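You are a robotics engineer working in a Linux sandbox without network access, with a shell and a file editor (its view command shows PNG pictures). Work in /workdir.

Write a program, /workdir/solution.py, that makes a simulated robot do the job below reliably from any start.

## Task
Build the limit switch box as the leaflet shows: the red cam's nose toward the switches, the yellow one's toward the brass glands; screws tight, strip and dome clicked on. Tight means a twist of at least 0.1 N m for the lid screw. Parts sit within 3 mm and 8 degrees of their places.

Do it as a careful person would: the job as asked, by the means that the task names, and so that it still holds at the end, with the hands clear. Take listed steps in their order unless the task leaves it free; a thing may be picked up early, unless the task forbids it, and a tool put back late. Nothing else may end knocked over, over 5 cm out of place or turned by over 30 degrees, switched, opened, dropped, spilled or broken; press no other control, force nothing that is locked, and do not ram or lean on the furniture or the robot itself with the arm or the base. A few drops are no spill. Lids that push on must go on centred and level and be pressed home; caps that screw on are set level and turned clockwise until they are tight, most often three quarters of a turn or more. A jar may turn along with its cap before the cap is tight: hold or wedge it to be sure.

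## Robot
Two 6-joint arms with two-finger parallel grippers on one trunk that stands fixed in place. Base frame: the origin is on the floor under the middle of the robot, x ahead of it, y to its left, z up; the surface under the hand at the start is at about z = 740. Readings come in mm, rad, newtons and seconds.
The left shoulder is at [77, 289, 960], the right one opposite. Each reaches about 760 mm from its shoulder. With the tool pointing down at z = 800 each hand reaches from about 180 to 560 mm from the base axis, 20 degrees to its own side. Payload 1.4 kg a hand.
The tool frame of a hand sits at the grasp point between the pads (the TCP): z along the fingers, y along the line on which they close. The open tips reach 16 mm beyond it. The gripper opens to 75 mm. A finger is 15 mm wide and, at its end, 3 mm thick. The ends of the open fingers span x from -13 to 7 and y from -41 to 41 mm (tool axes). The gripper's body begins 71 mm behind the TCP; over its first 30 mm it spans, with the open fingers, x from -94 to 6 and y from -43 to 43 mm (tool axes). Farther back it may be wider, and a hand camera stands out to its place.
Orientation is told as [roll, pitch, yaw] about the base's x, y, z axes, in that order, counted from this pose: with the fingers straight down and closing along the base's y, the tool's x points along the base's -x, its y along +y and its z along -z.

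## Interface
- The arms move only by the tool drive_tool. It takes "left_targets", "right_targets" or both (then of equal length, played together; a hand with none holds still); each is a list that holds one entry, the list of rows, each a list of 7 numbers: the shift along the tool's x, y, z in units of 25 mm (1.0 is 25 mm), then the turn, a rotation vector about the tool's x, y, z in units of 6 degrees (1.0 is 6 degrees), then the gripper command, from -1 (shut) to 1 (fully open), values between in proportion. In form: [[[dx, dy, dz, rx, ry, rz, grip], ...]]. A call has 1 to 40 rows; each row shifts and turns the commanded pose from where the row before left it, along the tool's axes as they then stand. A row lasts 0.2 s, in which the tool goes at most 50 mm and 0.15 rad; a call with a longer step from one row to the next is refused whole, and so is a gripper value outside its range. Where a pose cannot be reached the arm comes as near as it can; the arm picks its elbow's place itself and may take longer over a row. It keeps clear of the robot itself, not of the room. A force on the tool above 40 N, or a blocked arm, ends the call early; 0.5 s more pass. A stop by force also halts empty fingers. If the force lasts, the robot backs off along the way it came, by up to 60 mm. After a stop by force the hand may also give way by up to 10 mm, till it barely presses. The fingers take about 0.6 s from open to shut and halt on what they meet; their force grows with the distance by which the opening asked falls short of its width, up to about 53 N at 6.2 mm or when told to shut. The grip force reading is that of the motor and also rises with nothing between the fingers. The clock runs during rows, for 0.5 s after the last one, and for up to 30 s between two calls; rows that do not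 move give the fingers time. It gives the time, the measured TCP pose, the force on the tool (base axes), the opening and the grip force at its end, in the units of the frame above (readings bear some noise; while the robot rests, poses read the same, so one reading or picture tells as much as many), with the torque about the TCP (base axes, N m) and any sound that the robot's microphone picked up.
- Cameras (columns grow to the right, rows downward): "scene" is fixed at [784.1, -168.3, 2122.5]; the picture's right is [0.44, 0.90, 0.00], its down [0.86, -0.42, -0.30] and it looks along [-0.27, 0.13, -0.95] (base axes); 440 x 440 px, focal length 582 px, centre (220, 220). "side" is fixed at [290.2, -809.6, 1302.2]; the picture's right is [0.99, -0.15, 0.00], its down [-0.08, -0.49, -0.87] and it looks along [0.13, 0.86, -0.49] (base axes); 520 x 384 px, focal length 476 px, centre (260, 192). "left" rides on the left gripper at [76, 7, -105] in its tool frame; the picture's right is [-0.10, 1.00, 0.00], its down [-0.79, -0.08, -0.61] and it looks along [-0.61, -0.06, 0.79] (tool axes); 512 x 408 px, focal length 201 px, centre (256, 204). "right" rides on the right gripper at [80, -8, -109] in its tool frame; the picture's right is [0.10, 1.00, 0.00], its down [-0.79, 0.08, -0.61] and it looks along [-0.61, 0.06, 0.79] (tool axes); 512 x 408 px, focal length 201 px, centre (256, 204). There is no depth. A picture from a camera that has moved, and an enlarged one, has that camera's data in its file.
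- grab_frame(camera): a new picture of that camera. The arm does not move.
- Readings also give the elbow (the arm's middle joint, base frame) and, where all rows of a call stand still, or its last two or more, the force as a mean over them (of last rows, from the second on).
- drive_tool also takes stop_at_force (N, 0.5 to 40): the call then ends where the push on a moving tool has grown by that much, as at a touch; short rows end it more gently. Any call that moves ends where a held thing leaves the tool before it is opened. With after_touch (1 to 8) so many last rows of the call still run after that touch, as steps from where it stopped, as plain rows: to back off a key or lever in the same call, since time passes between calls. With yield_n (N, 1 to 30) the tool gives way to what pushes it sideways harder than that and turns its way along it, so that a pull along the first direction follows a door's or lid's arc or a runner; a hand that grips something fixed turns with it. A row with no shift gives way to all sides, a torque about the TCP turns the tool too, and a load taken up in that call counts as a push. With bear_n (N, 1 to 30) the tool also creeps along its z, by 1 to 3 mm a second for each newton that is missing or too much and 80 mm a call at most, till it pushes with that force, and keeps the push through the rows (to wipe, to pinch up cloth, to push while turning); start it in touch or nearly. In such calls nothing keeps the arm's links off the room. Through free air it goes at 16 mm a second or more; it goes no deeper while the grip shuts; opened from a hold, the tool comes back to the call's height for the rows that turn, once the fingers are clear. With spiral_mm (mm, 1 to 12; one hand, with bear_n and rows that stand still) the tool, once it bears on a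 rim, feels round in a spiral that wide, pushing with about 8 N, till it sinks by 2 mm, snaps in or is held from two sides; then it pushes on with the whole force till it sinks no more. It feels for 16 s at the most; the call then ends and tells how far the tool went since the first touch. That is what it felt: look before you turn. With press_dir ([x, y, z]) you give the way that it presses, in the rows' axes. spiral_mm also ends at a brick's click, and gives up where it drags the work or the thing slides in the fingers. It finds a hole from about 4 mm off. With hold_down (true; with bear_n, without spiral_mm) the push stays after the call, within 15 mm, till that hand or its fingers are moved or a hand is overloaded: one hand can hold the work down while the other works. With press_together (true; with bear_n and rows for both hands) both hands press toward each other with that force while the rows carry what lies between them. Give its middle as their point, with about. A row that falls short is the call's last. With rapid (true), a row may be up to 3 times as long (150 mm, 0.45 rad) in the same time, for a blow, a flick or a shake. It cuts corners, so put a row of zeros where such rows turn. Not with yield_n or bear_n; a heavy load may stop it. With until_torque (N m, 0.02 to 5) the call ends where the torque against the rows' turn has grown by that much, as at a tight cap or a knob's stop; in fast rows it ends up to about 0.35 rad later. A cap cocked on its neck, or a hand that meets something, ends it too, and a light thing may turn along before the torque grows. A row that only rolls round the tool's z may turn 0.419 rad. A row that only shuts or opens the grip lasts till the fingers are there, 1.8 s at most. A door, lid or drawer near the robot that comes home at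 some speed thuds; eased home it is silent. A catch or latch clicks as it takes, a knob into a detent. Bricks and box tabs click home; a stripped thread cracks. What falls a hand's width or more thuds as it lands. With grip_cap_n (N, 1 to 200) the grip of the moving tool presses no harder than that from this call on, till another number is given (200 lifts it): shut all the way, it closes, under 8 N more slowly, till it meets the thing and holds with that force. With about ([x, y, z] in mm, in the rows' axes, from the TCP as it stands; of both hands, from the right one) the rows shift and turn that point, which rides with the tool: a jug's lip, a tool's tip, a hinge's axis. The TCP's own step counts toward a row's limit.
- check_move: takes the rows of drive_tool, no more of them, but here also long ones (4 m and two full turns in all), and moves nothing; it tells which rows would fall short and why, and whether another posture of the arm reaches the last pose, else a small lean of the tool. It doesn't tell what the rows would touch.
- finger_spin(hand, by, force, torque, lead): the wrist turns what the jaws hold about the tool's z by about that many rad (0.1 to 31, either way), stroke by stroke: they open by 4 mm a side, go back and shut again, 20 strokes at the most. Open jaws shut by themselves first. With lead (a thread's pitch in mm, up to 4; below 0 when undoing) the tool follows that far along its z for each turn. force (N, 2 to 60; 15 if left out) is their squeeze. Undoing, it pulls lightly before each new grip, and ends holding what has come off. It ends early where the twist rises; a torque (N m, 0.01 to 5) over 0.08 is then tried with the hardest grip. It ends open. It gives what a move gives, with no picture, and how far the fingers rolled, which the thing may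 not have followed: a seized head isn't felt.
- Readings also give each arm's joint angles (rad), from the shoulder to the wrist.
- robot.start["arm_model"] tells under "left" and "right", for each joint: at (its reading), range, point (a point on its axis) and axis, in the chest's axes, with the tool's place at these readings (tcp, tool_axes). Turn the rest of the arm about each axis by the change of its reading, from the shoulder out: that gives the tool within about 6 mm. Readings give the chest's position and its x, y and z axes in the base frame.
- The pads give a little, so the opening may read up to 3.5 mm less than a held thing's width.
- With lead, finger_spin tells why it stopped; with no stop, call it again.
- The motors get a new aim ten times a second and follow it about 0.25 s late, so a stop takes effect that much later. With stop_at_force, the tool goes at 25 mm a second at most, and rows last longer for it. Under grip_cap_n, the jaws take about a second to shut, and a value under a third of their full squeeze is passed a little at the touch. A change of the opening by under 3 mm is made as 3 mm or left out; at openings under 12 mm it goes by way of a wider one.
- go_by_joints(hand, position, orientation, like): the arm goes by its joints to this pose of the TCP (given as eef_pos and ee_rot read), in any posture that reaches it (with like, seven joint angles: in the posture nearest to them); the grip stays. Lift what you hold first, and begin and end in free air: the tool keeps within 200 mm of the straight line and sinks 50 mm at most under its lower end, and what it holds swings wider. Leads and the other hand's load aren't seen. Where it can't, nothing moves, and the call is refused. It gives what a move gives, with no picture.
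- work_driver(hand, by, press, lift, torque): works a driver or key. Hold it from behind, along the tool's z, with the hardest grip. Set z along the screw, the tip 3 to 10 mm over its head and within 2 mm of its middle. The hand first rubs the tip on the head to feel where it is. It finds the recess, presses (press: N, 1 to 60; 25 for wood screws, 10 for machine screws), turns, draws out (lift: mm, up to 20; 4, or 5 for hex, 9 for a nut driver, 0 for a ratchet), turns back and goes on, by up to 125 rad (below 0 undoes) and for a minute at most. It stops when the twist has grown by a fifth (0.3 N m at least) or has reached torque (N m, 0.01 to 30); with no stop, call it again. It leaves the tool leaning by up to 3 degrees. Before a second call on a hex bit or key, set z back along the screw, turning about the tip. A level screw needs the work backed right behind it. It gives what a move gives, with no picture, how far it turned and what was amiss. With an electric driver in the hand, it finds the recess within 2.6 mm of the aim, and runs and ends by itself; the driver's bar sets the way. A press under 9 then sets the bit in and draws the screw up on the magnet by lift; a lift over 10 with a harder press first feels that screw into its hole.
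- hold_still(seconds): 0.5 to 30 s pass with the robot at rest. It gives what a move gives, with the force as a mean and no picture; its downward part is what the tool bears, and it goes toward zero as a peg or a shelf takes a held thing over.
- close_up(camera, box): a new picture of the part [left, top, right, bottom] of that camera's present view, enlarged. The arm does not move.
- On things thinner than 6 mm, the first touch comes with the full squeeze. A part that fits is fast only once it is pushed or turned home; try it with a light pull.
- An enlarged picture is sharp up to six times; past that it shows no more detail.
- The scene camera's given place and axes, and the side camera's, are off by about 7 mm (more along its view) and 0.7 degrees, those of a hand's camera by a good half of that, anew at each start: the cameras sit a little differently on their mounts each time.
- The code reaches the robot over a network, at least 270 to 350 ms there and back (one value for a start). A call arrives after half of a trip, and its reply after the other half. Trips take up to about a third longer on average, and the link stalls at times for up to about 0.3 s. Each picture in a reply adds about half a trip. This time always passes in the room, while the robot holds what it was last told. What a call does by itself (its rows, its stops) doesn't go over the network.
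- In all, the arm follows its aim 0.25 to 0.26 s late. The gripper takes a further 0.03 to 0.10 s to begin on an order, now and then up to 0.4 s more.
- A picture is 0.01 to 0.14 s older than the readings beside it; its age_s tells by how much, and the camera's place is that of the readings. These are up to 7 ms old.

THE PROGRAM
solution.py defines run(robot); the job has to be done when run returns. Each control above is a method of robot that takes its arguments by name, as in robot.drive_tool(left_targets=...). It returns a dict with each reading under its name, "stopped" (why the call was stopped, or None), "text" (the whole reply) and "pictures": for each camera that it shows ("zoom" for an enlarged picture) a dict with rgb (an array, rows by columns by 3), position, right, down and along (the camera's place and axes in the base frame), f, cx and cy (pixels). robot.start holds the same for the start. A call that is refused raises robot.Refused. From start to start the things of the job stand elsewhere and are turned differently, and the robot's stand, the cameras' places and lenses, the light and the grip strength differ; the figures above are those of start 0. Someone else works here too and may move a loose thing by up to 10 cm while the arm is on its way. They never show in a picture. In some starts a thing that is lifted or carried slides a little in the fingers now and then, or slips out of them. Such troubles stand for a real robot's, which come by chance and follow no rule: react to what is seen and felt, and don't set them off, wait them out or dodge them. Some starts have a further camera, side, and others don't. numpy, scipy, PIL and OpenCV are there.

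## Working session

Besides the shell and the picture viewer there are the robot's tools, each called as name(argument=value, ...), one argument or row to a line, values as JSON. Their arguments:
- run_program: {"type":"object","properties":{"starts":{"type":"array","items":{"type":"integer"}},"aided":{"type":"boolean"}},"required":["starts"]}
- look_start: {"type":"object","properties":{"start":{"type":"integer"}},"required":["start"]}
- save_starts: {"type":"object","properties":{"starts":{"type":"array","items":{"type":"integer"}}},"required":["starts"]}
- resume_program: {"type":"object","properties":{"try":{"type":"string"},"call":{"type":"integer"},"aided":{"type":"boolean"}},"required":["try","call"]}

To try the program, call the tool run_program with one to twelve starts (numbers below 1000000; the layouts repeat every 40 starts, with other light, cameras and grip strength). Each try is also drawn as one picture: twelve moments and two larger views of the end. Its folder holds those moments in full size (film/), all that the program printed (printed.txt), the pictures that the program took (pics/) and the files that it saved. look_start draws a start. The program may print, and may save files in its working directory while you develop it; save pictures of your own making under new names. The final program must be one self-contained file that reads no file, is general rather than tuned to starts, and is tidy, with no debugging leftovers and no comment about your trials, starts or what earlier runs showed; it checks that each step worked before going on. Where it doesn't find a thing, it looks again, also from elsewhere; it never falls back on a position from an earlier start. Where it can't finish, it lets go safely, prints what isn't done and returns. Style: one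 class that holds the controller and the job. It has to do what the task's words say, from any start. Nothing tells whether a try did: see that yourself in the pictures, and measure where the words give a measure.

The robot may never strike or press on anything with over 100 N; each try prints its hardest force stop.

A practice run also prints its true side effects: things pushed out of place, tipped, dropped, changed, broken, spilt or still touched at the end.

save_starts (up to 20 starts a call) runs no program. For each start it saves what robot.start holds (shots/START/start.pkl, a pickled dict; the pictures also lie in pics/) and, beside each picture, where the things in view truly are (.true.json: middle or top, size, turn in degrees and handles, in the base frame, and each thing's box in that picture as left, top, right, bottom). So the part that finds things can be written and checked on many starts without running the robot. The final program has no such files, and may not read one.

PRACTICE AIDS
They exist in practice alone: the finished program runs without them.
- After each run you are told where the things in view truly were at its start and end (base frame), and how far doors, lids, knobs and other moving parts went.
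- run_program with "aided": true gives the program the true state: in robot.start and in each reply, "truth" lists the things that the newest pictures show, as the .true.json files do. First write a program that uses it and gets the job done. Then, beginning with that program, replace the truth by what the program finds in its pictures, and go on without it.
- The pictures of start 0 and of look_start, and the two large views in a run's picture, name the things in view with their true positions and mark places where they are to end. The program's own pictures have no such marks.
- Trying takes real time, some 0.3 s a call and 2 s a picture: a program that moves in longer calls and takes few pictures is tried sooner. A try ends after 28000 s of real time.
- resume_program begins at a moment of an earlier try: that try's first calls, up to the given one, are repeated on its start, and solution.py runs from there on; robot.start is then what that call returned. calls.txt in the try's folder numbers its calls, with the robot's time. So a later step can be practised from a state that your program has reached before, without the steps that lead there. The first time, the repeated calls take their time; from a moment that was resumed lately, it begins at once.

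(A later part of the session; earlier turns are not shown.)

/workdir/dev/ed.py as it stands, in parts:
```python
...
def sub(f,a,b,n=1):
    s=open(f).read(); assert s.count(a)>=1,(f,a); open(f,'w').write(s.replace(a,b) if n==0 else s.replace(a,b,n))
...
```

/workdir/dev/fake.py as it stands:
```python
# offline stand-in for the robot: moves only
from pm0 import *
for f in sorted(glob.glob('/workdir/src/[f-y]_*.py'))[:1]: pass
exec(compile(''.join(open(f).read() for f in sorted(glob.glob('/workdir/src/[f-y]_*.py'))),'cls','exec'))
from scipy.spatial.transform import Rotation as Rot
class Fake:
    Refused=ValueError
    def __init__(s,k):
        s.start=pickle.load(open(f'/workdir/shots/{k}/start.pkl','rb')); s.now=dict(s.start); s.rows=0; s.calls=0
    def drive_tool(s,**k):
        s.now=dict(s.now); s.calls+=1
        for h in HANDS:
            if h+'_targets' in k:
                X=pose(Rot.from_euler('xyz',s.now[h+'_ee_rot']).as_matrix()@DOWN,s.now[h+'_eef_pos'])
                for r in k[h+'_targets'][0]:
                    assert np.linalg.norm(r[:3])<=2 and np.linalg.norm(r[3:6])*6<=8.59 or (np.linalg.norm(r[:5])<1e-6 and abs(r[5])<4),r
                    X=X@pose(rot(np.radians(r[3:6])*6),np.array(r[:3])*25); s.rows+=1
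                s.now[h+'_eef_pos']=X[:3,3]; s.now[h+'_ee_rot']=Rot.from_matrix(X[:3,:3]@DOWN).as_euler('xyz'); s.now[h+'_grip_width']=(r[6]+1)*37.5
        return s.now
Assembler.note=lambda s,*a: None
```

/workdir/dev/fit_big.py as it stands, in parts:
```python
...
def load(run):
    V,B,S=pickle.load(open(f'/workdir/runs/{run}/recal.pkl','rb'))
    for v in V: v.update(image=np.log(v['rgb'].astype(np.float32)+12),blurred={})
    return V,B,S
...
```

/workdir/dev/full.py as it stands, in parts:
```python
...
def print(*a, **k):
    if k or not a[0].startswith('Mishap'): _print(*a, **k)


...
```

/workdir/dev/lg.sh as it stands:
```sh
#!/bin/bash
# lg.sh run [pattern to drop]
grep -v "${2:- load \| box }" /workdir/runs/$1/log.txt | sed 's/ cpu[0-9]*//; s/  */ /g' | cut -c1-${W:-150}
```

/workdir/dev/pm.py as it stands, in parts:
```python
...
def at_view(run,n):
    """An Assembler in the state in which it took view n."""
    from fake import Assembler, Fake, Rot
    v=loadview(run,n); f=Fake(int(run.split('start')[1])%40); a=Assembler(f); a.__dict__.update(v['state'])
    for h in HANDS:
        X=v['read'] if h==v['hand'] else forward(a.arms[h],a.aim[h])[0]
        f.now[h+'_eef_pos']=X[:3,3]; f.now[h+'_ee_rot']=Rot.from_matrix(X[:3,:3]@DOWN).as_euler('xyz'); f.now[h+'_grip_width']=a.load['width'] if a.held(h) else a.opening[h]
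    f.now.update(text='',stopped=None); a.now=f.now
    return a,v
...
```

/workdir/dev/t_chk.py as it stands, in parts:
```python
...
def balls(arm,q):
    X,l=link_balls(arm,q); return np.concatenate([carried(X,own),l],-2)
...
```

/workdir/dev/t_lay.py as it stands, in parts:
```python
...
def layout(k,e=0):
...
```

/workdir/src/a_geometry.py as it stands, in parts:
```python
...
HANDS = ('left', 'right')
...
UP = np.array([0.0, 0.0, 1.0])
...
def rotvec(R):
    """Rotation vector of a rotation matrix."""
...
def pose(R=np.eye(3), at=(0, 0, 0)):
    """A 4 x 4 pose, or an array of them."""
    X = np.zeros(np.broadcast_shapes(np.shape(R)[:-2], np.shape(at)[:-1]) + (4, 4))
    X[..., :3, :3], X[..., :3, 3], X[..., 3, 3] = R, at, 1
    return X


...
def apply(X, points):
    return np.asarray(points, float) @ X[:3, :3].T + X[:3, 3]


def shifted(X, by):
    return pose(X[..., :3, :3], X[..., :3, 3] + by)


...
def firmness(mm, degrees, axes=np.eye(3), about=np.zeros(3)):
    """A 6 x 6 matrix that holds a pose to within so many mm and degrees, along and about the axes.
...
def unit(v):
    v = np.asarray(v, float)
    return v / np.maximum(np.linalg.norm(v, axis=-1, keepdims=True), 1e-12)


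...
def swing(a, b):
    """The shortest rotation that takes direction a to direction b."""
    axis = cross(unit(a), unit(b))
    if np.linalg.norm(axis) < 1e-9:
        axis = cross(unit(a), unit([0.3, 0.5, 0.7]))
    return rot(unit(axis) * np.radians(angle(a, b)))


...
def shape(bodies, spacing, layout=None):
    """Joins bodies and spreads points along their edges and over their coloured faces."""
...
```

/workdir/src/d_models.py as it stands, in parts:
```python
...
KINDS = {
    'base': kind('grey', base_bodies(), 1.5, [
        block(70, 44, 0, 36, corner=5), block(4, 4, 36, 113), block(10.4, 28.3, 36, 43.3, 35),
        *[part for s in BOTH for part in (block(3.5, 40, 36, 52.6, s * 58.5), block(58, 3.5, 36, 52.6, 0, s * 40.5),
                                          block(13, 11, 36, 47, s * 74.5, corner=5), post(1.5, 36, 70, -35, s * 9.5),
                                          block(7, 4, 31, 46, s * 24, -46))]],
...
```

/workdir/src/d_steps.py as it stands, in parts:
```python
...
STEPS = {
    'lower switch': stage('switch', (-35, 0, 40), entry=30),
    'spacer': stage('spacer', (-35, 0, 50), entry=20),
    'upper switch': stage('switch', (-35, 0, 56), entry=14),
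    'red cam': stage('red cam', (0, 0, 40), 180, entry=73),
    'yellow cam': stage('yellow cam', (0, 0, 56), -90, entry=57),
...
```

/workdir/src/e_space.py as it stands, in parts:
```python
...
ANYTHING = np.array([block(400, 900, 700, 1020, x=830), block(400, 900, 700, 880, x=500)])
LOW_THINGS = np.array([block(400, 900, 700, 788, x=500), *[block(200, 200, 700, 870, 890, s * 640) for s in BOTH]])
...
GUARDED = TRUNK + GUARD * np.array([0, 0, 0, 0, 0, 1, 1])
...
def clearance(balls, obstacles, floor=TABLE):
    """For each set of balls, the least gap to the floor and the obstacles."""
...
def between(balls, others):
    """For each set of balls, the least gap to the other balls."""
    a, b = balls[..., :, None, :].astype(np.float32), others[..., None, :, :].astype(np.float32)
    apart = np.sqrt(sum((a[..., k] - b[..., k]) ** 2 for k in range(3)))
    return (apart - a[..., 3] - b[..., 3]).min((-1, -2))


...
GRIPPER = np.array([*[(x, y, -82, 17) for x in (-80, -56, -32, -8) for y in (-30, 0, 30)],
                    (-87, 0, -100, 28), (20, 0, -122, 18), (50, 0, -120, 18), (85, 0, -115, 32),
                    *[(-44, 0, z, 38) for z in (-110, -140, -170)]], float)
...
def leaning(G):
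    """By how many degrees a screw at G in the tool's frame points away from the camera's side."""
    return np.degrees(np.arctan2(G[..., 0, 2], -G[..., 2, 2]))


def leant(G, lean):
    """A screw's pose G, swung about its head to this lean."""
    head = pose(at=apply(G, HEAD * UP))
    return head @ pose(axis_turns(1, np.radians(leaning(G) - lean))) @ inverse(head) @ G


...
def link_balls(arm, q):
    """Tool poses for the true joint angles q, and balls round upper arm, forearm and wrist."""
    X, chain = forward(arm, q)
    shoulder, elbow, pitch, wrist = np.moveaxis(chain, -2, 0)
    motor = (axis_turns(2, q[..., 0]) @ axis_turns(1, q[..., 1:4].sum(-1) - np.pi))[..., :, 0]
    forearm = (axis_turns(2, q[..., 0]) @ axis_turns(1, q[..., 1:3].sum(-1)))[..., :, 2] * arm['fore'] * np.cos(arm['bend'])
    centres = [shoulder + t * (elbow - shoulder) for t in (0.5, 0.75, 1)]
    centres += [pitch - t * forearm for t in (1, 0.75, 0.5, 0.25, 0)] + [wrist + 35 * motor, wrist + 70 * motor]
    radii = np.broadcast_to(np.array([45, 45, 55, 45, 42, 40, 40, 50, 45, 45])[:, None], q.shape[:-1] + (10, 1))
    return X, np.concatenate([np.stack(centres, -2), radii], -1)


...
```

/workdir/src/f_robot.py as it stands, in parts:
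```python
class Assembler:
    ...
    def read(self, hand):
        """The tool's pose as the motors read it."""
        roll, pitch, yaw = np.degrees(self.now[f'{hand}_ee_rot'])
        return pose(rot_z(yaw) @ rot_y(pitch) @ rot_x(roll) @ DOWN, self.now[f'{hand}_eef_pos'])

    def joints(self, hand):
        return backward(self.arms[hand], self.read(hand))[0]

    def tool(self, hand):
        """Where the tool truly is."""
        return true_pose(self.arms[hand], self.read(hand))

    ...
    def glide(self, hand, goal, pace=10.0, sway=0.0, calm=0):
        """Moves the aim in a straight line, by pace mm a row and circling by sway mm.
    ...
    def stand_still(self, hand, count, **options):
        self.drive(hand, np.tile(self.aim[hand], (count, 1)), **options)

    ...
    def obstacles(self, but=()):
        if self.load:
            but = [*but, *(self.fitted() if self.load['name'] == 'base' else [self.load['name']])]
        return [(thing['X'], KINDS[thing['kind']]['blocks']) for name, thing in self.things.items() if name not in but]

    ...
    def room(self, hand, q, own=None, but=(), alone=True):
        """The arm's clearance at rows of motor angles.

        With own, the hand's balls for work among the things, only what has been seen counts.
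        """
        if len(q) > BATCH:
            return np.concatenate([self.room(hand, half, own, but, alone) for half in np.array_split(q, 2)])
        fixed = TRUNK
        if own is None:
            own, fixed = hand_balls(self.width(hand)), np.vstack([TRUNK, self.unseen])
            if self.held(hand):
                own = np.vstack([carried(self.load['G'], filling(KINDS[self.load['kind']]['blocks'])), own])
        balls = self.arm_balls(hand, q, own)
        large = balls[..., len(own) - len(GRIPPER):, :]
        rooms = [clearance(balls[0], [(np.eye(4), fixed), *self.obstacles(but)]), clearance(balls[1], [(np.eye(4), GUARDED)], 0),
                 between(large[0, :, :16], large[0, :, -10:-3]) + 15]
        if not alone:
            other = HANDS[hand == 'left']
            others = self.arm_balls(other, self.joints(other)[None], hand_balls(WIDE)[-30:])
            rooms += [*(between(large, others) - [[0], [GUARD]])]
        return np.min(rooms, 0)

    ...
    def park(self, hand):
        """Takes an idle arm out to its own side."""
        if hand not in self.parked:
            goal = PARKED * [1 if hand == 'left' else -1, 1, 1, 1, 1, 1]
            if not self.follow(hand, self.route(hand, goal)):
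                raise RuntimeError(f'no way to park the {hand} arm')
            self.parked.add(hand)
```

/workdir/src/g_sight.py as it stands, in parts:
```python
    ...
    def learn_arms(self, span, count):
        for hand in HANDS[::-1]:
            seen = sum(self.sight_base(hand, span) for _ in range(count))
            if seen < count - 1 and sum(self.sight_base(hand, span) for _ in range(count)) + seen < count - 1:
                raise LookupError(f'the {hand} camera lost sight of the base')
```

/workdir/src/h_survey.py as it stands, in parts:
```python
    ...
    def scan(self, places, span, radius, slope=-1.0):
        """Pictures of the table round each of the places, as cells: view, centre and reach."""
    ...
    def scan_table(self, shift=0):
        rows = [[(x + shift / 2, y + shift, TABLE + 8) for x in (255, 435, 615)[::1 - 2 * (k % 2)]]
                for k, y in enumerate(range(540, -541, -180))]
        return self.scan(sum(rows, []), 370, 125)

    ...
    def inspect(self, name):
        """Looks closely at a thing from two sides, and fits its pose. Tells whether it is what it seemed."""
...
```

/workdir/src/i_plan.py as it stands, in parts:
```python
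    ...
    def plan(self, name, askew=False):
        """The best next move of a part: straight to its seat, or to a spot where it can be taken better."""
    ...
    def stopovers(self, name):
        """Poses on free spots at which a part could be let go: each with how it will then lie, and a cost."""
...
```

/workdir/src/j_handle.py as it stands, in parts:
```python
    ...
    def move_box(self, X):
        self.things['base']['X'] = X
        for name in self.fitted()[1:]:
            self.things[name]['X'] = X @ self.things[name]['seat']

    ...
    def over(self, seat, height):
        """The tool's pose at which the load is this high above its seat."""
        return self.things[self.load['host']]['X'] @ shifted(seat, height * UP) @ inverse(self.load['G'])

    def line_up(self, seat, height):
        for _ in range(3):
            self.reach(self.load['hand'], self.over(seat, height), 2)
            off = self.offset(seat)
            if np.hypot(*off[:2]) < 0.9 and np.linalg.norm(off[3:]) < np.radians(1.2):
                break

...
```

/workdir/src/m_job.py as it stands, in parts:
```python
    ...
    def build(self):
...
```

```bash
cd /workdir; cat src/k_screw.py src/m_job.py src/d_steps.py
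```

```text
    # ------------------------------------------------------------ driving the screws

    def plan_driver(self):
        """The grip for the driver. The nearer the hand is to its axis, the better the camera sees the screw."""
        X, best = self.things['driver']['X'], dict(cost=np.inf)
        for tilt, hand, twin in itertools.product(range(30, 66, 5), HANDS, KINDS['driver']['twins']):
            tool = X @ twin @ driver_hold(tilt)
            cost = ((tilt - 30) / 14) ** 2 + self.trouble(hand, np.array([tool, shifted(tool, 50 * UP)]), WIDE, (0, 45), ['driver']).max()
            if cost < best['cost'] and np.isfinite(self.trouble(hand, drawn_back(tool, HOVER, 'driver')[None], WIDE, [0], ['driver'])[0]):
                cost += max(self.plan_driving(hand, driver_hold(tilt), name)[0] for name in SCREWS)
                if cost < best['cost']:
                    best = dict(cost=cost, hand=hand, tool=driver_hold(tilt), width=42, twin=twin)
        if np.isinf(best['cost']):
            raise RuntimeError('no grip takes the driver to the screws')
        return best

    def plan_driving(self, hand, hold, name):
        """A cost, the driver's seat in a screw, and the pose in which the other hand can hold the lid down."""
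        box, helper = self.things['base']['X'], HANDS[hand == 'left']
        recess = apply(STEPS[name]['seat'], RECESS * UP)
        seats = pose(axis_turns(2, np.radians(np.arange(0, 360, 10))), recess)
        tools = box @ seats @ hold
        toward_box = unit((seats @ hold)[:, :2, 2]) @ unit(-recess[:2])
        costs = self.trouble(hand, tools, 42, (-8, 55), ['driver'], 14) + 3 * np.maximum(0.2 - toward_box, 0) ** 2
        rests = np.array([pose(rot_z(turn) @ rot_y(tilt) @ DOWN, (x, y, LID_TOP + 6 * np.sin(np.radians(abs(tilt))))) @ pose(at=-16 * UP)
                          for x in (-45, 45) for y in (-22, 0, 22) for tilt in range(-45, 46, 15) for turn in range(0, 360, 20)])
        rest_costs = (self.trouble(helper, box @ rests, 16, (8, 45), (), HOLD_DOWN + 4)
                      + 1.4 - np.linalg.norm(rests[:, :2, 3] - recess[:2], axis=1) / 100)
        index = np.argsort(rest_costs + self.dice.uniform(0, 3, len(rests)))[:min(np.isfinite(rest_costs).sum(), 90)]
        rests, rest_costs = rests[index], rest_costs[index]

        def swept(arm, X, rise, press, own):
            """Balls round the arm above X, at X, and at the aim with which it presses there."""
            high, low = motor_joints(self.arms[arm], np.array([shifted(X, rise * UP), X]))[0]
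            true, guarded = self.arm_balls(arm, np.stack([high, low, low - press * wind_up(self.arms[arm], low)], 1), own)
            return np.array([true[:, [0, 1, 1]], guarded]).reshape(2, len(X), 3 * len(own) + 30, 4)

        others, options = swept(helper, box @ rests, 45, HOLD_DOWN, hand_balls(16)[-36:]), []
        own = np.vstack([carried(inverse(hold), filling(KINDS['driver']['blocks'][:2])), hand_balls(42)[-36:]])
        for k in np.flatnonzero(np.isfinite(costs) & (len(rests) > 0)):
            room = between(others, swept(hand, tools[k:k + 1], 55, 14, own)).min(0)
            total = np.where(room > 15, costs[k] + rest_costs + 4 * np.maximum(1 - room / 60, 0) ** 2, np.inf)
            options.append((total.min(), seats[k], rests[total.argmin()]))
        return min(options, key=lambda option: option[0], default=(np.inf, None, None))

    def hold_down(self, hand, rest):
        """Presses on the lid with the fingertips, since the driver would turn the loose box along."""
        self.set_grip(hand, 16)
        self.go_to(hand, self.things['base']['X'] @ shifted(rest, 45 * UP), alone=False)
        if not self.watch_box(hand, 12):
            raise RuntimeError('the box is not where it was')
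        rest = self.things['base']['X'] @ rest
        self.reach(hand, shifted(rest, 8 * UP), 3)
        self.glide(hand, shifted(rest, -6 * UP), 2)
        self.press(hand, HOLD_DOWN)
        self.note('HOLD', gap(rest, self.tool(hand)) * [1, 1, 1, 57, 57, 57], self.now[f'{hand}_ft_force'])
        if np.linalg.norm(gap(rest, self.tool(hand))[:3]) > 10:
            raise RuntimeError(f'the {hand} hand slid off the lid')

    def tighten(self, name):
        """Drives a screw in till the clutch clicks. The driver runs as long as it is pressed."""
        if not self.load:
            self.pick('driver', self.plan_driver())
            self.things['stand']['X'] = self.load['home'] @ inverse(IN_STAND)
        hand, helper = self.load['hand'], HANDS[self.load['hand'] == 'left']
        cost, seat, rest = self.plan_driving(hand, inverse(self.load['G']), name)
        self.note('DRIVING', name, cost, angle(self.load['G'][:3, 2], -UP))
        if np.isinf(cost):
            raise RuntimeError(f'the driver does not reach the {name}')
        self.go_to(hand, self.over(seat, 55))
        self.hold_down(helper, rest)
        self.watch_load()
        self.reach(hand, self.over(seat, 20), 3)
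        self.offset(seat, 8)
        self.line_up(seat, 8)
        self.glide(hand, self.over(seat, -6), 0.7, 1.5)
        if np.hypot(*self.offset(seat)[:2]) > 3:
            raise RuntimeError(f'the driver missed the head of the {name}')
        self.press(hand, 12)
        for force in np.linspace(12.5, 21, 18):
            self.note('running', (inverse(self.things['base']['X']) @ self.things['driver']['X'])[:3, 3] - seat[:3, 3], self.now[f'{hand}_ft_force'], self.now[f'{hand}_wrist_torque'])
            clicked = 'heard: click' in self.heard
            if clicked:
                break
            self.stand_still(hand, 1, press=force)
        self.press(hand, 0.5)
        self.glide(hand, self.over(seat, 8), 2, 1.5)
        self.glide(hand, self.over(seat, 55))
        self.back_off(helper)
        if not (clicked and self.confirm(hand, name, shifted(STEPS[name]['seat'], -THREAD * UP))):
            raise RuntimeError(f'the {name} did not come tight')

    def stow_driver(self):
        if self.load:
            hand, self.load['host'] = self.load['hand'], 'stand'
            self.watch_load()
            self.insert(IN_STAND, dict(entry=60, clear=62, click=False))
            self.let_go(HOVER)
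            self.watch(hand, 'driver', 8)
        elif not self.inspect('driver'):
            raise RuntimeError('the driver is not in its stand')

    # ------------------------------------------------------------ the job

    def back_off(self, hand):
        """Draws a hand straight up till it is clear of things. A load comes along, unless it sits fast."""
        self.press(hand, 0)
        if not self.held(hand) and self.opening[hand] < 10:
            self.set_grip(hand, self.width(hand) + 8)
        for pace in (4, 8, 8, 10, 10, 10):
            goal = shifted(self.tool(hand), 20 * UP)
            if self.room(hand, self.joints(hand)[None])[0] > MARGIN or motor_joints(self.arms[hand], goal)[1] < 0:
                break
            self.glide(hand, goal, pace, 1)
            if self.held(hand) and goal[2, 3] - self.tool(hand)[2, 3] > 16:
                self.press(hand, 0)
                self.let_go(20)
        self.aim[hand] = self.joints(hand)

    def recover(self):
        """After a mishap: draws the hands clear, sees where the box is, and lays a part that is still held aside."""
        for hand in sorted(set(HANDS) - self.parked, key=lambda hand: not self.held(hand)):
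            self.back_off(hand)
        if self.load and self.load['name'] == 'base':
            self.put_down(self.load['home'])
        if 'driver' in self.things:
            self.find_box()
        if self.load and self.load['name'] in STEPS:
            self.put_down(self.plan_aside())

    def persist(self, action, *arguments):
        """Tries an action till it works, each time in a somewhat different way."""
        self.mishaps = []
        for attempt in range(TRIES):
            try:
                if attempt:
                    self.recover()
                return action(*arguments)
            except (RuntimeError, self.robot.Refused) as mishap:
                self.note('MISHAP', mishap)
                print(f'Mishap: {mishap}')
                self.mishaps += [(hand, self.tool(hand)) for hand in HANDS if hand not in self.parked]
        raise RuntimeError(f'it went wrong {TRIES} times')

    def site_base(self):
        for _ in range(3):
            plan = self.plan_site()
            if not plan:
                return
            self.things['base']['firm'] = firmness(2, 1)
            self.pick('base', plan)
            self.put_down(plan['put'])
            if not self.watch_box(plan['hand'], 8):
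                raise RuntimeError('the base does not stand where it was put')

    def fit(self, name):
        """Takes a part to its seat, by way of the table where it has to be gripped anew."""
        step = STEPS[name]
        if name in self.things and self.things[name]['X'][2, 3] > TABLE + 35 and self.confirm(self.find_box(), name, step['seat']):
            return
        for _ in range(5):
            if name not in self.things:
                self.seek(name)
            elif name in self.tried:
                near = apply(self.things[name]['X'], model_of(step['kind'])['middle'])
                if not self.inspect(name):
                    self.seek(name, near)
            self.tried.add(name)
            plan = self.plan(name)
            self.note('PLAN', name, plan['hand'], plan['cost'], 'put' in plan, plan['width'], angle((plan.get('seat', plan.get('put')) @ plan['tool'])[:3, 2], -UP))
            self.pick(name, plan)
            if 'seat' in plan:
                if name in SCREWS:
                    plan['seat'] = self.point_down(name)
                self.insert(plan['seat'], step)
                self.let_go(step['clear'] + 30)
                if not self.confirm(plan['hand'], name, plan['seat']):
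                    raise RuntimeError(f'the {name} is not seen in its seat')
                return
            self.put_down(plan['put'])
        raise RuntimeError(f'no grip takes the {name} to its seat')

    def point_down(self, name):
        """Swings the held screw till it points along the fingers, and grips it hard. Returns the seat that suits the hold."""
        hand = self.load['hand']
        cost, lean = self.plan_lean(hand, name, self.load['G'])
        springs = dict.fromkeys(BOTH, 7.0)      # by how many degrees it falls short on either side
        for stroke in range(6):
            costs, seats = self.seat_costs(hand, name, inverse(self.load['G'])[None], np.array([self.load['width']]))
            if costs[0] < cost + 0.3 + 0.6 * stroke:
                self.set_grip(hand, 0, grip_cap_n=200)
                self.note('firm', self.width(hand), self.now[f'{hand}_grip_force'], cost, costs[0])
                return seats[0]
            if np.isfinite(cost):
                side = 1 if lean > leaning(self.load['G']) else -1
                self.swing_screw(lean + side * springs[side])
                springs[side] = np.clip(springs[side] + side * (lean - leaning(self.load['G'])), 0, 20)
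        raise RuntimeError(f'the {name} sits badly in the fingers')

    def leave(self):
        """Puts away what is still held, and takes the hands clear."""
        if self.load and self.load['name'] == 'driver':
            self.recover()
            self.stow_driver()
        elif self.load:
            self.recover()
        for hand in sorted(set(HANDS) - self.parked):
            self.back_off(hand)
            self.park(hand)

    def build(self):
        def fitting(*names):
            return [(f'fit the {name}', self.fit, name) for name in names]

        todo = [('find the base', self.locate_base), ('find the driver', self.locate_tall_things),
                ('find the parts', self.locate_parts), ('set the base within reach', self.site_base), *fitting(*INSIDE),
                ('set the base within reach of the driver', self.site_base), *fitting('lid', *SCREWS),
                *[(f'tighten the {name}', self.tighten, name) for name in SCREWS],
                ('put the driver back', self.stow_driver), *fitting('drum', 'dome')]
        try:
            while todo:
                self.persist(*todo[0][1:])
                self.note('DONE', todo[0][0])
                del todo[0]
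            print('The box is built.')
        except (RuntimeError, LookupError) as failure:
            print(f'Stopped, as {failure}. Not done:', '; '.join(words for words, *_ in todo))
        try:
            self.persist(self.leave)
        except (RuntimeError, LookupError) as failure:
            print(f'The hands could not be cleared, as {failure}.')


def run(robot):
    Assembler(robot).build()


# ---------------------------------------------------------------- the leaflet

def stage(kind_, at, turn=0, entry=0, clear=0, click=False):
    """A part's seat in the base's frame. entry is how far above it the part first meets its guides,
    clear is how far above it the part is free of the box."""
    return dict(kind=kind_, seat=pose(rot_z(turn), at), entry=entry, clear=max(entry, clear), click=click)


STEPS = {
    'lower switch': stage('switch', (-35, 0, 40), entry=30),
    'spacer': stage('spacer', (-35, 0, 50), entry=20),
    'upper switch': stage('switch', (-35, 0, 56), entry=14),
    'red cam': stage('red cam', (0, 0, 40), 180, entry=73),
    'yellow cam': stage('yellow cam', (0, 0, 56), -90, entry=57),
    'strip': stage('strip', (35, 0, 39.8), entry=4.2, clear=13, click=True),
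    'lid': stage('lid', (0, 0, 48), entry=21, clear=65),
    'first screw': stage('screw', (78, 0, 44), entry=9.6, clear=25),
    'second screw': stage('screw', (-78, 0, 44), entry=9.6, clear=25),
    'drum': stage('drum', (0, 0, 101.5), entry=11.5),
    'dome': stage('dome', (0, 0, 101), entry=24.5, click=True),
}
SCREWS = ('first screw', 'second screw')
INSIDE = tuple(STEPS)[:6]   # what the lid covers
THREAD = 5.5                # how far a screw sinks from its seat till it is tight
HEAD, RECESS = 16.5, 15.8   # the middle of its head and the bottom of its recess, from its tip
PINCH = 1.5                 # the squeeze in mm with which it can still be swung in the fingers
UPENDED = pose(rot_x(180), (HEAD + 11) * UP)    # its pose in the fingers once it points along them
LID_TOP = 91.0
HOLD_DOWN = 20.0            # the push on the lid that keeps the box from turning with the driver
# A screw that leans so far against the lid's boss has its head at this radius and height.
SWING = np.array([(-35, 22.8, 112), (-20, 25.9, 112), (0, 29.9, 112), (15, 33.8, 110), (30, 37.8, 107), (45, 40.7, 104),
                  (60, 42.8, 101), (78, 43.9, 96.7)])
TRIES = 7                   # of one step, before the job is given up
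```

```bash
cd /workdir/dev; export OMP_NUM_THREADS=1 OPENBLAS_NUM_THREADS=1; cat ed.py; cat > e_tmp.py <<'E'
from ed import *
sub('e_space','''    """Tool poses for the true joint angles q, and balls round upper arm, forearm and wrist."""''','''    """Tool poses for the true joint angles q, and balls round wrist, forearm and upper arm."""''')
sub('e_space','''    centres = [shoulder + t * (elbow - shoulder) for t in (0.5, 0.75, 1)]
    centres += [pitch - t * forearm for t in (1, 0.75, 0.5, 0.25, 0)] + [wrist + 35 * motor, wrist + 70 * motor]
    radii = np.broadcast_to(np.array([45, 45, 55, 45, 42, 40, 40, 50, 45, 45])[:, None], q.shape[:-1] + (10, 1))
''','''    centres = [wrist + 70 * motor, wrist + 35 * motor] + [pitch - t * forearm for t in (0, 0.25, 0.5, 0.75, 1)]
    centres += [shoulder + t * (elbow - shoulder) for t in (1, 0.75, 0.5)]
    radii = np.broadcast_to(np.array([45, 45, 50, 40, 40, 42, 45, 55, 45, 45])[:, None], q.shape[:-1] + (10, 1))
''')
sub('f_robot','''        large = balls[..., len(own) - len(GRIPPER):, :]
        rooms = [clearance(balls[0], [(np.eye(4), fixed), *self.obstacles(but)]), clearance(balls[1], [(np.eye(4), GUARDED)], 0),
                 between(large[0, :, :16], large[0, :, -10:-3]) + 15]
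''','''        large, beyond_shoulder = balls[..., len(own) - len(GRIPPER):, :], balls[..., :-1, :]
        rooms = [clearance(beyond_shoulder[0], [(np.eye(4), fixed), *self.obstacles(but)]),
                 clearance(beyond_shoulder[1], [(np.eye(4), GUARDED)], 0), between(large[0, :, :16], large[0, :, -7:]) + 15]
''')
E
python3 e_tmp.py; grep -n "link_balls\|arm_balls" ../src/*.py | cut -c1-120; for s in 55 59 61 63 64 65 66 68; do echo == $s; W=150 ./lg.sh 037_start$s | grep "MISHAP\|FAILED\|STATE" | awk '{$1="";print}' | sed 's/the //g; s/ STATE / +/; s/MISHAP/!/' | tr '\n' ';' | cut -c1-1500; echo; done; tail -20 ../runs/037_start63/log.txt
```

```text
import os
os.chdir('/workdir')
def sub(f,a,b,n=1):
    s=open(f).read(); assert s.count(a)>=1,(f,a); open(f,'w').write(s.replace(a,b) if n==0 else s.replace(a,b,n))
def cut(f,a,b,new):
    """replace from a up to (not including) b"""
    s=open(f).read(); i=s.index(a); j=s.index(b,i+1) if b else len(s); open(f,'w').write(s[:i]+new+s[j:])
../src/e_space.py:167:def link_balls(arm, q):
../src/f_robot.py:125:    def arm_balls(self, hand, q, own):
../src/f_robot.py:127:        X, links = link_balls(self.arms[hand], np.array([q + joint_errors(self.arms[hand], q), q])
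../src/f_robot.py:142:        balls = self.arm_balls(hand, q, own)
../src/f_robot.py:148:            others = self.arm_balls(other, self.joints(other)[None], hand_balls(WIDE)[-30:])
../src/i_plan.py:17:                guard = clearance(self.arm_balls(hand, aim, hand_balls(20))[1], [(np.eye(4), GUARDED
../src/k_screw.py:36:            true, guarded = self.arm_balls(arm, np.stack([high, low, low - press * wind_up(self.arm
== 55
 96s] +find_the_base; 203s] +find_the_driver; 496s] +find_the_parts; 563s] +set_the_base_within_reach; 627s] +lower_switch; 627s] ! left arm found no way; 674s] ! left arm found no way; 726s] ! left arm found no way; 778s] ! left arm found no way; 866s] ! left arm found no way; 866s] FAILED ('spacer',) it went wrong 5 times; 873s] +spacer; 953s] ! upper switch is not seen in its seat; 1042s] ! upper switch is not seen in its seat; 1131s] ! upper switch is not seen in its seat; 1139s] +upper_switch; 1221s] +red_cam; 1221s] ! left arm found no way; 1242s] ! left arm found no way; 1292s] ! left arm found no way; 1378s] +yellow_cam; 1418s] ! left arm found no way; 1545s] ! left arm found no way; 1684s] ! left arm found no way; 1764s] ! left arm found no way; 1959s] +strip; 1959s] +set_the_base_within_reach_of_the_driver; 1959s] ! left arm found no way; 1981s] ! left arm found no way; 2014s] ! left arm found no way; 2040s] ! left arm found no way; 2072s] ! left arm found no way; 2072s] FAILED ('lid',) it went wrong 5 times; 2079s] +lid; 2079s] ! left arm found no way; 2139s] ! left arm found no way; 2159s] ! left arm found no way; 2187s] ! left arm found no way; 2224s] ! left arm found no way; 2224s] FAILED ('first screw',) it went wrong 5 times; 2236s] +first_screw; 2282s] ! right arm found no way; 2292s] ! right arm found no way; 2381s] ! right arm found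 no way; 2396s] ! right arm found no way; 2418s] ! right arm found no way; 2418s] FAILED ('second screw',) it went wrong 5 time

== 59
 88s] +find_the_base; 179s] +find_the_driver; 488s] +find_the_parts; 543s] +set_the_base_within_reach; 628s] +lower_switch; 737s] ! left arm found no way; 817s] ! left arm found no way; 922s] +spacer; 952s] ! left arm found no way; 1027s] ! left arm found no way; 1100s] ! left arm found no way; 1198s] ! left arm found no way; 1285s] ! left arm found no way; 1285s] FAILED ('upper switch',) it went wrong 5 times; 1331s] +upper_switch; 1331s] ! left arm found no way; 1392s] ! left arm found no way; 1495s] ! left arm found no way; 1504s] ! left arm found no way; 1630s] +red_cam; 1664s] ! left arm found no way; 1724s] ! right arm found no way; 1772s] ! left arm found no way; 1782s] ! left arm found no way; 1789s] ! left arm found no way; 1789s] FAILED ('yellow cam',) it went wrong 5 times; 1834s] +yellow_cam; 1834s] ! left arm found no way; 1849s] ! left arm found no way; 1923s] ! left arm found no way; 1979s] ! right arm found no way; 2032s] ! left arm found no way; 2032s] FAILED ('strip',) it went wrong 5 times; 2039s] ! left arm found no way; 2085s] +strip; 2085s] +set_the_base_within_reach_of_the_driver; 2127s] ! right arm found no way; 2139s] ! no way to park right arm; 2183s] ! no way to park right arm; 2214s] ! no way to park right arm; 2246s] ! no way to park right arm; 2277s] ! no way to park right arm; 2308s] ! no way to park right arm; 2316s] ! no way to park right arm; 2348s] ! no way to park right arm; 2378s] ! no way to park right arm; 2409s] ! no way to park right a

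== 61
 83s] +find_the_base; 182s] +find_the_driver; 397s] ! no way to park right arm; 804s] +find_the_parts; 874s] +set_the_base_within_reach; 901s] ! left arm found no way; 911s] ! left arm found no way; 1017s] +lower_switch; 1017s] ! left arm found no way; 1084s] ! left arm found no way; 1176s] ! left arm found no way; 1267s] ! left arm found no way; 1286s] ! left arm found no way; 1286s] FAILED ('spacer',) it went wrong 5 times; 1321s] +spacer; 1351s] ! left arm found no way; 1459s] ! upper switch is not seen in its seat; 1468s] +upper_switch; 1468s] ! left arm found no way; 1702s] ! left arm found no way; 1966s] ! left arm found no way; 2194s] ! left arm found no way; 2441s] ! left arm found no way; 2441s] FAILED ('red cam',) it went wrong 5 times; 2449s] +red_cam; 2449s] ! left arm found no way; 2476s] ! left arm found no way;

== 63
 87s] +find_the_base; 188s] +find_the_driver; 474s] +find_the_parts; 536s] +set_the_base_within_reach; 536s] ! left arm found no way; 587s] ! left arm found no way; 607s] ! left arm found no way; 688s] ! left arm found no way; 695s] ! left arm found no way; 695s] FAILED ('lower switch',) it went wrong 5 times; 731s] +lower_switch; 731s] ! left arm found no way; 752s] ! left arm found no way; 798s] ! left arm found no way; 834s] ! left arm found no way; 941s] ! right arm found no way; 941s] FAILED ('spacer',) it went wrong 5 times; 1021s] +spacer; 1026s] ! left arm found no way; 1073s] ! left arm found no way; 1092s] ! left arm found no way; 1167s] ! left arm found no way; 1193s] ! left arm found no way; 1193s] FAILED ('upper switch',) it went wrong 5 times; 1204s] ! left arm found no way; 1250s] +upper_switch; 1250s] ! left arm found no way; 1269s] ! left arm found no way; 1303s] ! right arm found no way; 1328s] ! left arm found no way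; 1372s] ! left arm found no way; 1372s] FAILED ('red cam',) it went wrong 5 times; 1382s] +red_cam; 1382s] ! no grip reaches yellow cam; 1493s] ! no grip reaches yellow cam; 1561s] ! no grip reaches yellow cam; 1666s] ! no grip reaches yellow cam; 1676s] ! no way to park right arm; 1676s] FAILED ('yellow cam',) it went wrong 5 times; 1732s] +yellow_cam; 1757s] ! left arm found no way; 1814s] ! strip is not where it was; 1875s] ! left arm found no way; 1943s] ! left arm found no way; 2014s] ! left arm found no way; 2014s] FAILED ('strip',) it we

== 64
 100s] +find_the_base; 219s] +find_the_driver; 867s] +find_the_parts; 876s] ! left arm found no way; 887s] ! left arm found no way; 897s] ! left arm found no way; 920s] ! right arm found no way; 937s] ! right arm found no way; 937s] FAILED () it went wrong 5 times;

== 65
 99s] +find_the_base; 177s] +find_the_driver; 561s] +find_the_parts; 617s] ! left arm found no way; 718s] ! left arm found no way; 856s] +set_the_base_within_reach; 893s] ! left arm found no way; 979s] ! left arm found no way; 1042s] ! right arm found no way; 1082s] ! right arm found no way; 1138s] ! left arm found no way; 1138s] FAILED ('lower switch',) it went wrong 5 times; 1193s] +lower_switch; 1222s] ! left arm found no way; 1277s] ! right arm found no way; 1314s] ! right arm found no way; 1348s] ! right arm found no way; 1450s] ! spacer is not seen in its seat; 1450s] FAILED ('spacer',) it went wrong 5 times; 1470s] +spacer; 1481s] ! left arm found no way; 1533s] ! left arm found no way; 1544s] ! left arm found no way; 1615s] ! left arm found no way; 1694s] ! right arm found no way; 1694s] FAILED ('upper switch',) it went wrong 5 times; 1702s] +upper_switch; 1714s] ! left arm found no way; 1734s] ! left arm found no way; 1782s] ! left arm found no way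; 1808s] ! right arm found no way; 1867s] ! left arm found no way; 1867s] FAILED ('red cam',) it went wrong 5 times; 1881s] +red_cam; 1881s] ! left arm found no way; 1971s] ! left arm found no way; 2086s] ! left arm found no way; 2124s] ! left arm found no way; 2149s] ! left arm found no way; 2149s] FAILED ('yellow cam',) it went wrong 5 times; 2158s] +yellow_cam; 2188s] ! left arm found no way; 2266s] ! left arm found no way; 2312s] ! right arm found no way; 2355s] ! left arm found no way; 2384s] ! left arm found no way; 2

== 66
 95s] +find_the_base; 190s] +find_the_driver; 550s] +find_the_parts; 561s] ! left arm found no way; 622s] +set_the_base_within_reach; 633s] ! left arm found no way; 679s] ! left arm found no way; 699s] ! left arm found no way; 765s] ! right arm found no way; 835s] ! right arm found no way; 835s] FAILED ('lower switch',) it went wrong 5 times; 842s] ! right arm found no way; 856s] ! right arm found no way; 899s] +lower_switch; 899s] ! right arm found no way; 937s] ! right arm found no way; 972s] ! right arm found no way; 1105s] ! no way to park left arm; 1234s] ! spacer is not seen in its seat; 1234s] FAILED ('spacer',) it went wrong 5 times; 1239s] +spacer; 1276s] ! left arm found no way; 1436s] ! right arm found no way; 1460s] ! right arm found no way; 1468s] ! right arm found no way; 1580s] ! upper switch is not seen in its seat; 1580s] FAILED ('upper switch',) it went wrong 5 times; 1585s] +upper_switch; 1617s] ! right arm found no way; 1705s] ! right arm found no way; 1758s] ! right arm found no way; 1857s] +red_cam; 1857s] ! right arm found no way; 1887s] ! right arm found no way; 1928s] ! right arm found no way; 1974s] ! right arm found no way; 2001s] ! left arm found no way; 2001s] FAILED ('yellow cam',) it went wrong 5 times; 2019s] +yellow_cam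; 2027s] ! left arm found no way; 2108s] ! left arm found no way; 2137s] ! left arm found no way; 2192s] ! left arm found no way; 2262s] ! left arm found no way; 2262s] FAILED ('strip',) it went wrong 5 times; 2314s] +strip; 231

== 68
 99s] +find_the_base; 212s] +find_the_driver; 549s] +find_the_parts; 584s] ! left arm found no way; 600s] ! left arm found no way; 608s] ! left arm found no way; 612s] ! left arm found no way; 617s] ! left arm found no way; 617s] FAILED () it went wrong 5 times; 621s] ! left arm found no way; 626s] ! left arm found no way; 630s] ! left arm found no way; 634s] ! left arm found no way; 638s] ! left arm found no way; 638s] FAILED () it went wrong 5 times;

Traceback (most recent call last):
  File "solution.py", line 2536, in run
    a.build()
    ~~~~~~~^^
  File "solution.py", line 2409, in build
    self.persist(*todo[0][1:])
    ~~~~~~~~~~~~^^^^^^^^^^^^^^
  File "solution.py", line 2519, in persist
    _persist(self, self.recover)
    ~~~~~~~~^^^^^^^^^^^^^^^^^^^^
  File "solution.py", line 2325, in persist
    return action(*arguments)
  File "solution.py", line 2316, in recover
    self.put_down(self.plan_aside())
                  ~~~~~~~~~~~~~~~^^
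  File "solution.py", line 1871, in plan_aside
    puts, costs = zip(*[(shifted(put, drop * UP) @ twin, cost + drop) for put, _, cost in self.stopovers(name)
    ^^^^^^^^^^^
ValueError: not enough values to unpack (expected 2, got 0)
Traceback (most recent call last):
  File "/workdir/dev/e_tmp.py", line 2, in <module>
    sub('e_space','''    """Tool poses for the true joint angles q, and balls round upper arm, forearm and wrist."""''','''    """Tool poses for the true joint angles q, and balls round wrist, forearm and upper arm."""''')
    ~~~^^^^^^^^^^^^^^^^^^^^^^^^^^^^^^^^^^^^^^^^^^^^^^^^^^^^^^^^^^^^^^^^^^^^^^^^^^^^^^^^^^^^^^^^^^^^^^^^^^^^^^^^^^^^^^^^^^^^^^^^^^^^^^^^^^^^^^^^^^^^^^^^^^^^^^^^^^^^^^^^^^^^^^^^^^^^^^^^^^^^^^^^^^^^^^^^^^^^^^^^^^^^^^^^^^^^^^^
  File "/workdir/dev/ed.py", line 4, in sub
    s=open(f).read(); assert s.count(a)>=1,(f,a); open(f,'w').write(s.replace(a,b) if n==0 else s.replace(a,b,n))
      ~~~~^^^
FileNotFoundError: [Errno 2] No such file or directory: 'e_space'
```

```bash
cd /workdir/dev; export OMP_NUM_THREADS=1 OPENBLAS_NUM_THREADS=1; cat > ed.py <<'E'
import os
os.chdir('/workdir')
def path(f): return f if '.' in f else f'src/{f}.py'
def sub(f,a,b,n=1):
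    f=path(f); s=open(f).read(); assert s.count(a)>=1,(f,a); open(f,'w').write(s.replace(a,b) if n==0 else s.replace(a,b,n))
def cut(f,a,b,new):
    """replace from a up to (not including) b"""
    f=path(f); s=open(f).read(); i=s.index(a); j=s.index(b,i+1) if b else len(s); open(f,'w').write(s[:i]+new+s[j:])
E
cat >> e_tmp.py <<'E'
sub('i_plan','''        puts, costs = zip(*[(shifted(put, drop * UP) @ twin, cost + drop) for put, _, cost in self.stopovers(name)
''','''        spots = [*self.stopovers(name), (self.load['home'], None, 1)]
        puts, costs = zip(*[(shifted(put, drop * UP) @ twin, cost + drop) for put, _, cost in spots
''')
sub('m_job','except (RuntimeError, self.robot.Refused) as mishap','except (RuntimeError, ValueError, self.robot.Refused) as mishap')
E
python3 e_tmp.py; cat t_lay.py
```

```text
from pm import *
from fake import Assembler, Fake
import fake, json
NAMES = {'switch box base': 'base', 'micro switch': 'switch', 'switch spacer': 'spacer', 'terminal strip': 'strip', 'switch box lid': 'lid',
         'lid screw': 'screw', 'beacon drum': 'drum', 'clear dome': 'dome', 'electric cross screwdriver': 'driver', 'red cam': 'red cam',
         'yellow cam': 'yellow cam', 'leaflet': 'leaflet'}
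ST=[pickle.load(open(f,'rb'))[0] for f in sorted(glob.glob('/workdir/runs/035*/state_find_the_things.pkl'))]
def layout(k,e=0):
    seen={}
    for f in sorted(glob.glob(f'/workdir/shots/{k}/pics/*.true.json')):
        for t in json.load(open(f))['things']:
            if t['name'] in NAMES: seen[(t['name'],str(t['centre']))]=t
    T={}
    for t in seen.values(): T.setdefault(NAMES[t['name']],[]).append(t)
    a=Assembler(Fake(k)); S=ST[(k+e)%len(ST)]; a.unseen=LOW_THINGS; a.mount=S['mount']
    for h in HANDS: a.arms[h]['errors']=S['arms'][h]['errors']
    th=a.things
    b=T['base'][0]; th['base']=dict(kind='base',X=pose(rot_z(b['yaw']),[*b['centre'][:2],740]))
    if 'driver' in T:
        d=T['driver'][0]; y=(d['yaw']+90+90)%180-90; X=pose(rot_z(y),[*d['centre'][:2],740])
        th['stand']=dict(kind='stand',X=X); th['driver']=dict(kind='driver',X=X@IN_STAND)
        th['rib plate']=dict(kind='rib plate',X=X@pose(at=(-150,0,0))); th['tube plate']=dict(kind='tube plate',X=X@pose(at=(-97,-511,0)))
    if 'leaflet' in T:
        t=T['leaflet'][0]; R=rot_z(t['yaw']+90); th['leaflet']=dict(kind='leaflet',X=pose(R,np.r_[t['centre'][:2],740]-100*R[:,0]))
    else:
        P=a.robot.start['pictures']; V=[make_view(P[c],camera_pose(P[c])) for c in ('scene','side')]
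        for v in V: v['tint'][:2]=table_tint(v)
        s,X=sweep('leaflet',V,lambda p:a.taken(p)|(p[:,0]<520))
        th['leaflet']=dict(kind='leaflet',X=X,s=s)
    rng=np.random.default_rng(k)
    for n,s in STEPS.items():
        K=s['kind']
        if not T.get(K): th[n]=dict(kind=K,X=resting(K,KINDS[K]['rests'][0],np.array([300,-520+40*(n<'g'),740]))); continue
        t=T[K].pop(0); R=rot_z(t['yaw']+(K=='screw')*127*(1-2*(e%2)))@KINDS[K]['rests'][int(t['tilt']>85 and (K!='screw' or t['tilt']>170))]
        X=resting(K,R,np.array(t['centre'])); X[2,3]+=max(0,t['centre'][2]-apply(X,model_of(K)['middle'])[2]); th[n]=dict(kind=K,X=X)
    return a
def site(a):
    for _ in range(3):
        p=a.plan_site()
        if not p: break
        a.move_box(p['put'])
    X=a.things['base']['X']; return f" [{X[0,3]:.0f},{X[1,3]:.0f},{heading(X):.0f}]"
def step(a,n):
    out=''; bad=False
    for k in range(4):
        try: p=a.plan(n)
        except RuntimeError as e: out+=f" NONE@{a.things[n]['X'][:2,3].round()}"; bad=True; break
        if 'seat' in p: out+=f" {p['hand'][0]}{p['cost']:.0f}"; break
        out+=f" {p['hand'][0]}-put({p['cost']:.0f}{'ASK' if p['askew'] else ''})"; Y=p['put']; K=KINDS[STEPS[n]['kind']]
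        R=min((swing(Y[:3,:3]@tw[:3,:3]@r[2],UP) for r in K['rests'] for tw in K['twins']),key=lambda R:np.linalg.norm(rotvec(R)))
        a.things[n]['X']=pose(R@Y[:3,:3],Y[:3,3])
    a.things[n].update(X=a.things['base']['X']@STEPS[n]['seat'],seat=STEPS[n]['seat'])
    return f' |{n}:'+out if bad or k>1 or p['cost']>8 else ' |'+out.replace(' ','').replace('-put','')
if __name__=='__main__':
  for k in map(int,sys.argv[1:]):
    t0=time.time(); a=layout(k%40,k//40); out=site(a)
    for n in STEPS:
        if n=='lid': out+=site(a)
        if n=='drum' and 'driver' in a.things:
            try: p=a.plan_driver(); out+=f" DRV {p['hand'][0]}{p['cost']:.1f}"
            except RuntimeError: out+=' DRV NONE'
        if n in a.things: out+=step(a,n)
    print(k,out,f'{time.time()-t0:.0f}s',flush=True)
    import resource; print(resource.getrusage(0).ru_maxrss//1000,'MB',end=' ')
```

```bash
cd /workdir/dev; export OMP_NUM_THREADS=1 OPENBLAS_NUM_THREADS=1; cat > t_dry.py <<'E'
# whole job offline, perception stubbed: tests planning, routes, vantages
from t_lay import *
A=Assembler
def drive_tool(s,_d=Fake.drive_tool,**k):
    r=_d(s,**k); r.update(text='heard: click',stopped=None)
    a=s.a
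    if a.load: r[a.load['hand']+'_grip_width']=a.load['width']
    elif getattr(a,'want',None): h,w=a.want; r[h+'_grip_width']=max(r[h+'_grip_width'],w)
    return r
Fake.drive_tool=drive_tool
_pick=A.pick
def pick(s,name,plan):
    s.want=plan['hand'],plan['width']
    try: _pick(s,name,plan)
    finally: s.want=None
A.pick=pick
A.watch=lambda s,*a:None
def watch_load(s): s.load['seen']=True; return []
A.watch_load=watch_load
A.watch_box=lambda s,*a:True
A.press=lambda s,h,f:s.stand_still(h,3)
fake.wind_up_=fake.wind_up
_put=A.put_down
def put_down(s,put):
    n=s.load['name']; _put(s,put); K=KINDS[s.things[n]['kind']]
    if n=='base': s.move_box(put); return
    R=min((swing(put[:3,:3]@tw[:3,:3]@r[2],UP) for r in K['rests'] for tw in K['twins']),key=lambda R:np.linalg.norm(rotvec(R)))
    s.things[n]['X']=pose(R@put[:3,:3],put[:3,3])
A.put_down=put_down
def engage(s,seat,entry): s.line_up(seat,entry+4); s.glide(s.load['hand'],s.over(seat,entry-2)); return entry-2
A.engage=engage
_swing=A.swing_screw
def swing_screw(s,lean):
    l0=leaning(s.load['G']); _swing(s,lean); s.load['G']=leant(s.load['G'],lean-7*np.sign(lean-l0))
A.swing_screw=swing_screw
def look(s,hand,point,radius): return dict(camera=s.tool(hand)@s.mount[hand])
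A.look=look; A.facing=lambda s,v,but=():v
fake.identify=lambda k,X,v:(2,X,firmness(1,1))
def confirm(s,hand,name,seat): s.things[name].update(X=s.things['base']['X']@seat,seat=seat); return True
A.confirm=confirm
def find_box(s):
    for attempt in range(6):
        wanted=unit([*s.dice.normal(0,0.4,2),-1])
        h=s.vantage(HANDS,apply(s.things['base']['X'],50*UP),300+15*attempt,lambda along,q:-3*along@wanted,list(s.things))
        if h: return h
    raise LookupError('box')
A.find_box=find_box
_v=A.vantage
def vantage(s,*a,**k):
    h=_v(s,*a,**k); s.nv[h is None]+=1; return h
A.vantage=vantage
def sight_base(s,hand,span):
    def wish(along, q):
        novelty = np.min([np.linalg.norm((q - earlier) * [2, 2, 2, 1, 1, 0.6], axis=1) for earlier in s.stations[hand]], 0)
        return 4 * np.maximum(along[:, 2] + 0.7, 0) - np.minimum(novelty, 2)
    ok=s.vantage([hand],apply(s.things['base']['X'],50*UP),span,wish,['base'])
    if ok: s.stations[hand].append(s.joints(hand))
    return bool(ok)
A.sight_base=sight_base
def locate_base(s):
    s.unseen=ANYTHING
    for h in HANDS: s.park(h)
    s.learn_arms(380,4)
def locate_tall(s): s.scan([(660, y, 860) for y in (330, 80, -200)], 430, 300, -0.6); s.unseen=LOW_THINGS; s.learn_arms(260,3)
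def locate_parts(s):
    c=s.scan_table(); s.out.append(f'cells{len(c)}')
    for n in STEPS:
        if not s.inspect(n): s.out.append('NOINSPECT '+n)
A.locate_base,A.locate_tall_things,A.locate_parts=locate_base,locate_tall,locate_parts
def note(s,*a):
    if a[0]=='MISHAP': s.out.append(f'!{a[1]}@{s.last}')
    if a[0]=='DONE': s.last=a[1][-10:]
A.note=note
fake.print=lambda *a:None if a[0].startswith('Mishap') else cur.out.append(' '.join(a)[:70])
if __name__=='__main__':
  for k in map(int,sys.argv[1:]):
    t0=time.time(); cur=a=layout(k%40,k//40); a.robot.a=a; a.out=[]; a.nv=[0,0]; a.last=''
    if 'driver' not in a.things: print(k,'no driver in view'); continue
    a.build()
    print(k,*a.out,'vant',a.nv,'calls',a.robot.calls,f'{a.robot.rows*0.2+a.robot.calls*0.9:.0f}s cpu {time.time()-t0:.0f}s',flush=True)
E
(timeout 550 python3 t_dry.py 15 16 18 > /tmp/d1 2>&1 &  timeout 550 python3 t_dry.py 19 20 21 >/tmp/d2 2>&1; wait); cut -c1-600 /tmp/d1 /tmp/d2
```

```text
15 cells21 !the left hand did not get where it should@ the parts !the left hand did not get where it should@ the parts !the left hand did not get where it should@ the parts !the left hand did not get where it should@ the parts !the left hand did not get where it should@ the parts !the left hand did not get where it should@ the parts !the left hand did not get where it should@ the parts Stopped, as it went wrong 7 times. Not done: set the base within reach !the left hand did not get where it should@ the parts !the left hand did not get where it should@ the parts !the left hand did not get where
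16 cells21 !the left hand did not get where it should@ the parts !the left hand did not get where it should@ the parts !the left hand did not get where it should@ the parts !the left hand did not get where it should@ the parts !the left hand did not get where it should@ the parts !the left hand did not get where it should@thin reach !the left hand did not get where it should@wer switch !the driver does not reach the first screw@cond screw !the driver missed the head of the first screw@cond screw !the driver does not reach the first screw@cond screw !the driver does not reach the first screw@co
18 cells21 !the left hand did not get where it should@ the parts !the left hand did not get where it should@ the parts !the left hand did not get where it should@ the parts !the right hand did not get where it should@ the parts !the right hand did not get where it should@ the parts !the right hand did not get where it should@ the parts !the left hand did not get where it should@ the parts Stopped, as it went wrong 7 times. Not done: set the base within reach vant [63, 0] calls 170 517s cpu 13s
19 cells21 !the left hand did not get where it should@ the parts !the left hand did not get where it should@ the parts !the left hand did not get where it should@ the parts !the right hand did not get where it should@ the parts !the left hand did not get where it should@ the parts !the left hand did not get where it should@ the parts !the left hand did not get where it should@ the parts Stopped, as it went wrong 7 times. Not done: set the base within reach !the left hand did not get where it should@ the parts !the left hand did not get where it should@ the parts !the left hand did not get wher
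Traceback (most recent call last):
  File "/workdir/dev/t_dry.py", line 79, in <module>
    a.build()
    ~~~~~~~^^
  File "cls", line 1168, in build
  File "cls", line 1076, in persist
  File "cls", line 1064, in recover
  File "/workdir/dev/t_dry.py", line 25, in put_down
    n=s.load['name']; _put(s,put); K=KINDS[s.things[n]['kind']]
                      ~~~~^^^^^^^
  File "cls", line 754, in put_down
  File "cls", line 192, in go_to
  File "cls", line 187, in travel
  File "cls", line 206, in follow
  File "cls", line 60, in drive
  File "/workdir/dev/t_dry.py", line 5, in drive_tool
    r=_d(s,**k); r.update(text='heard: click',stopped=None)
  File "/workdir/dev/fake.py", line 16, in drive_tool
    assert np.linalg.norm(r[:3])<=2 and np.linalg.norm(r[3:6])*6<=8.59 or (np.linalg.norm(r[:5])<1e-6 and abs(r[5])<4),r
           ^^^^^^^^^^^^^^^^^^^^^^^^^^^^^^^^^^^^^^^^^^^^^^^^^^^^^^^^^^^^^^^^^^^^^^^^^^^^^^^^^^^^^^^^^^^^^^^^^^^^^^^^^^^
AssertionError: [-1.52012, -0.46118, -0.37025, 0.50412, -1.22449, -0.67669, -1.0]
```

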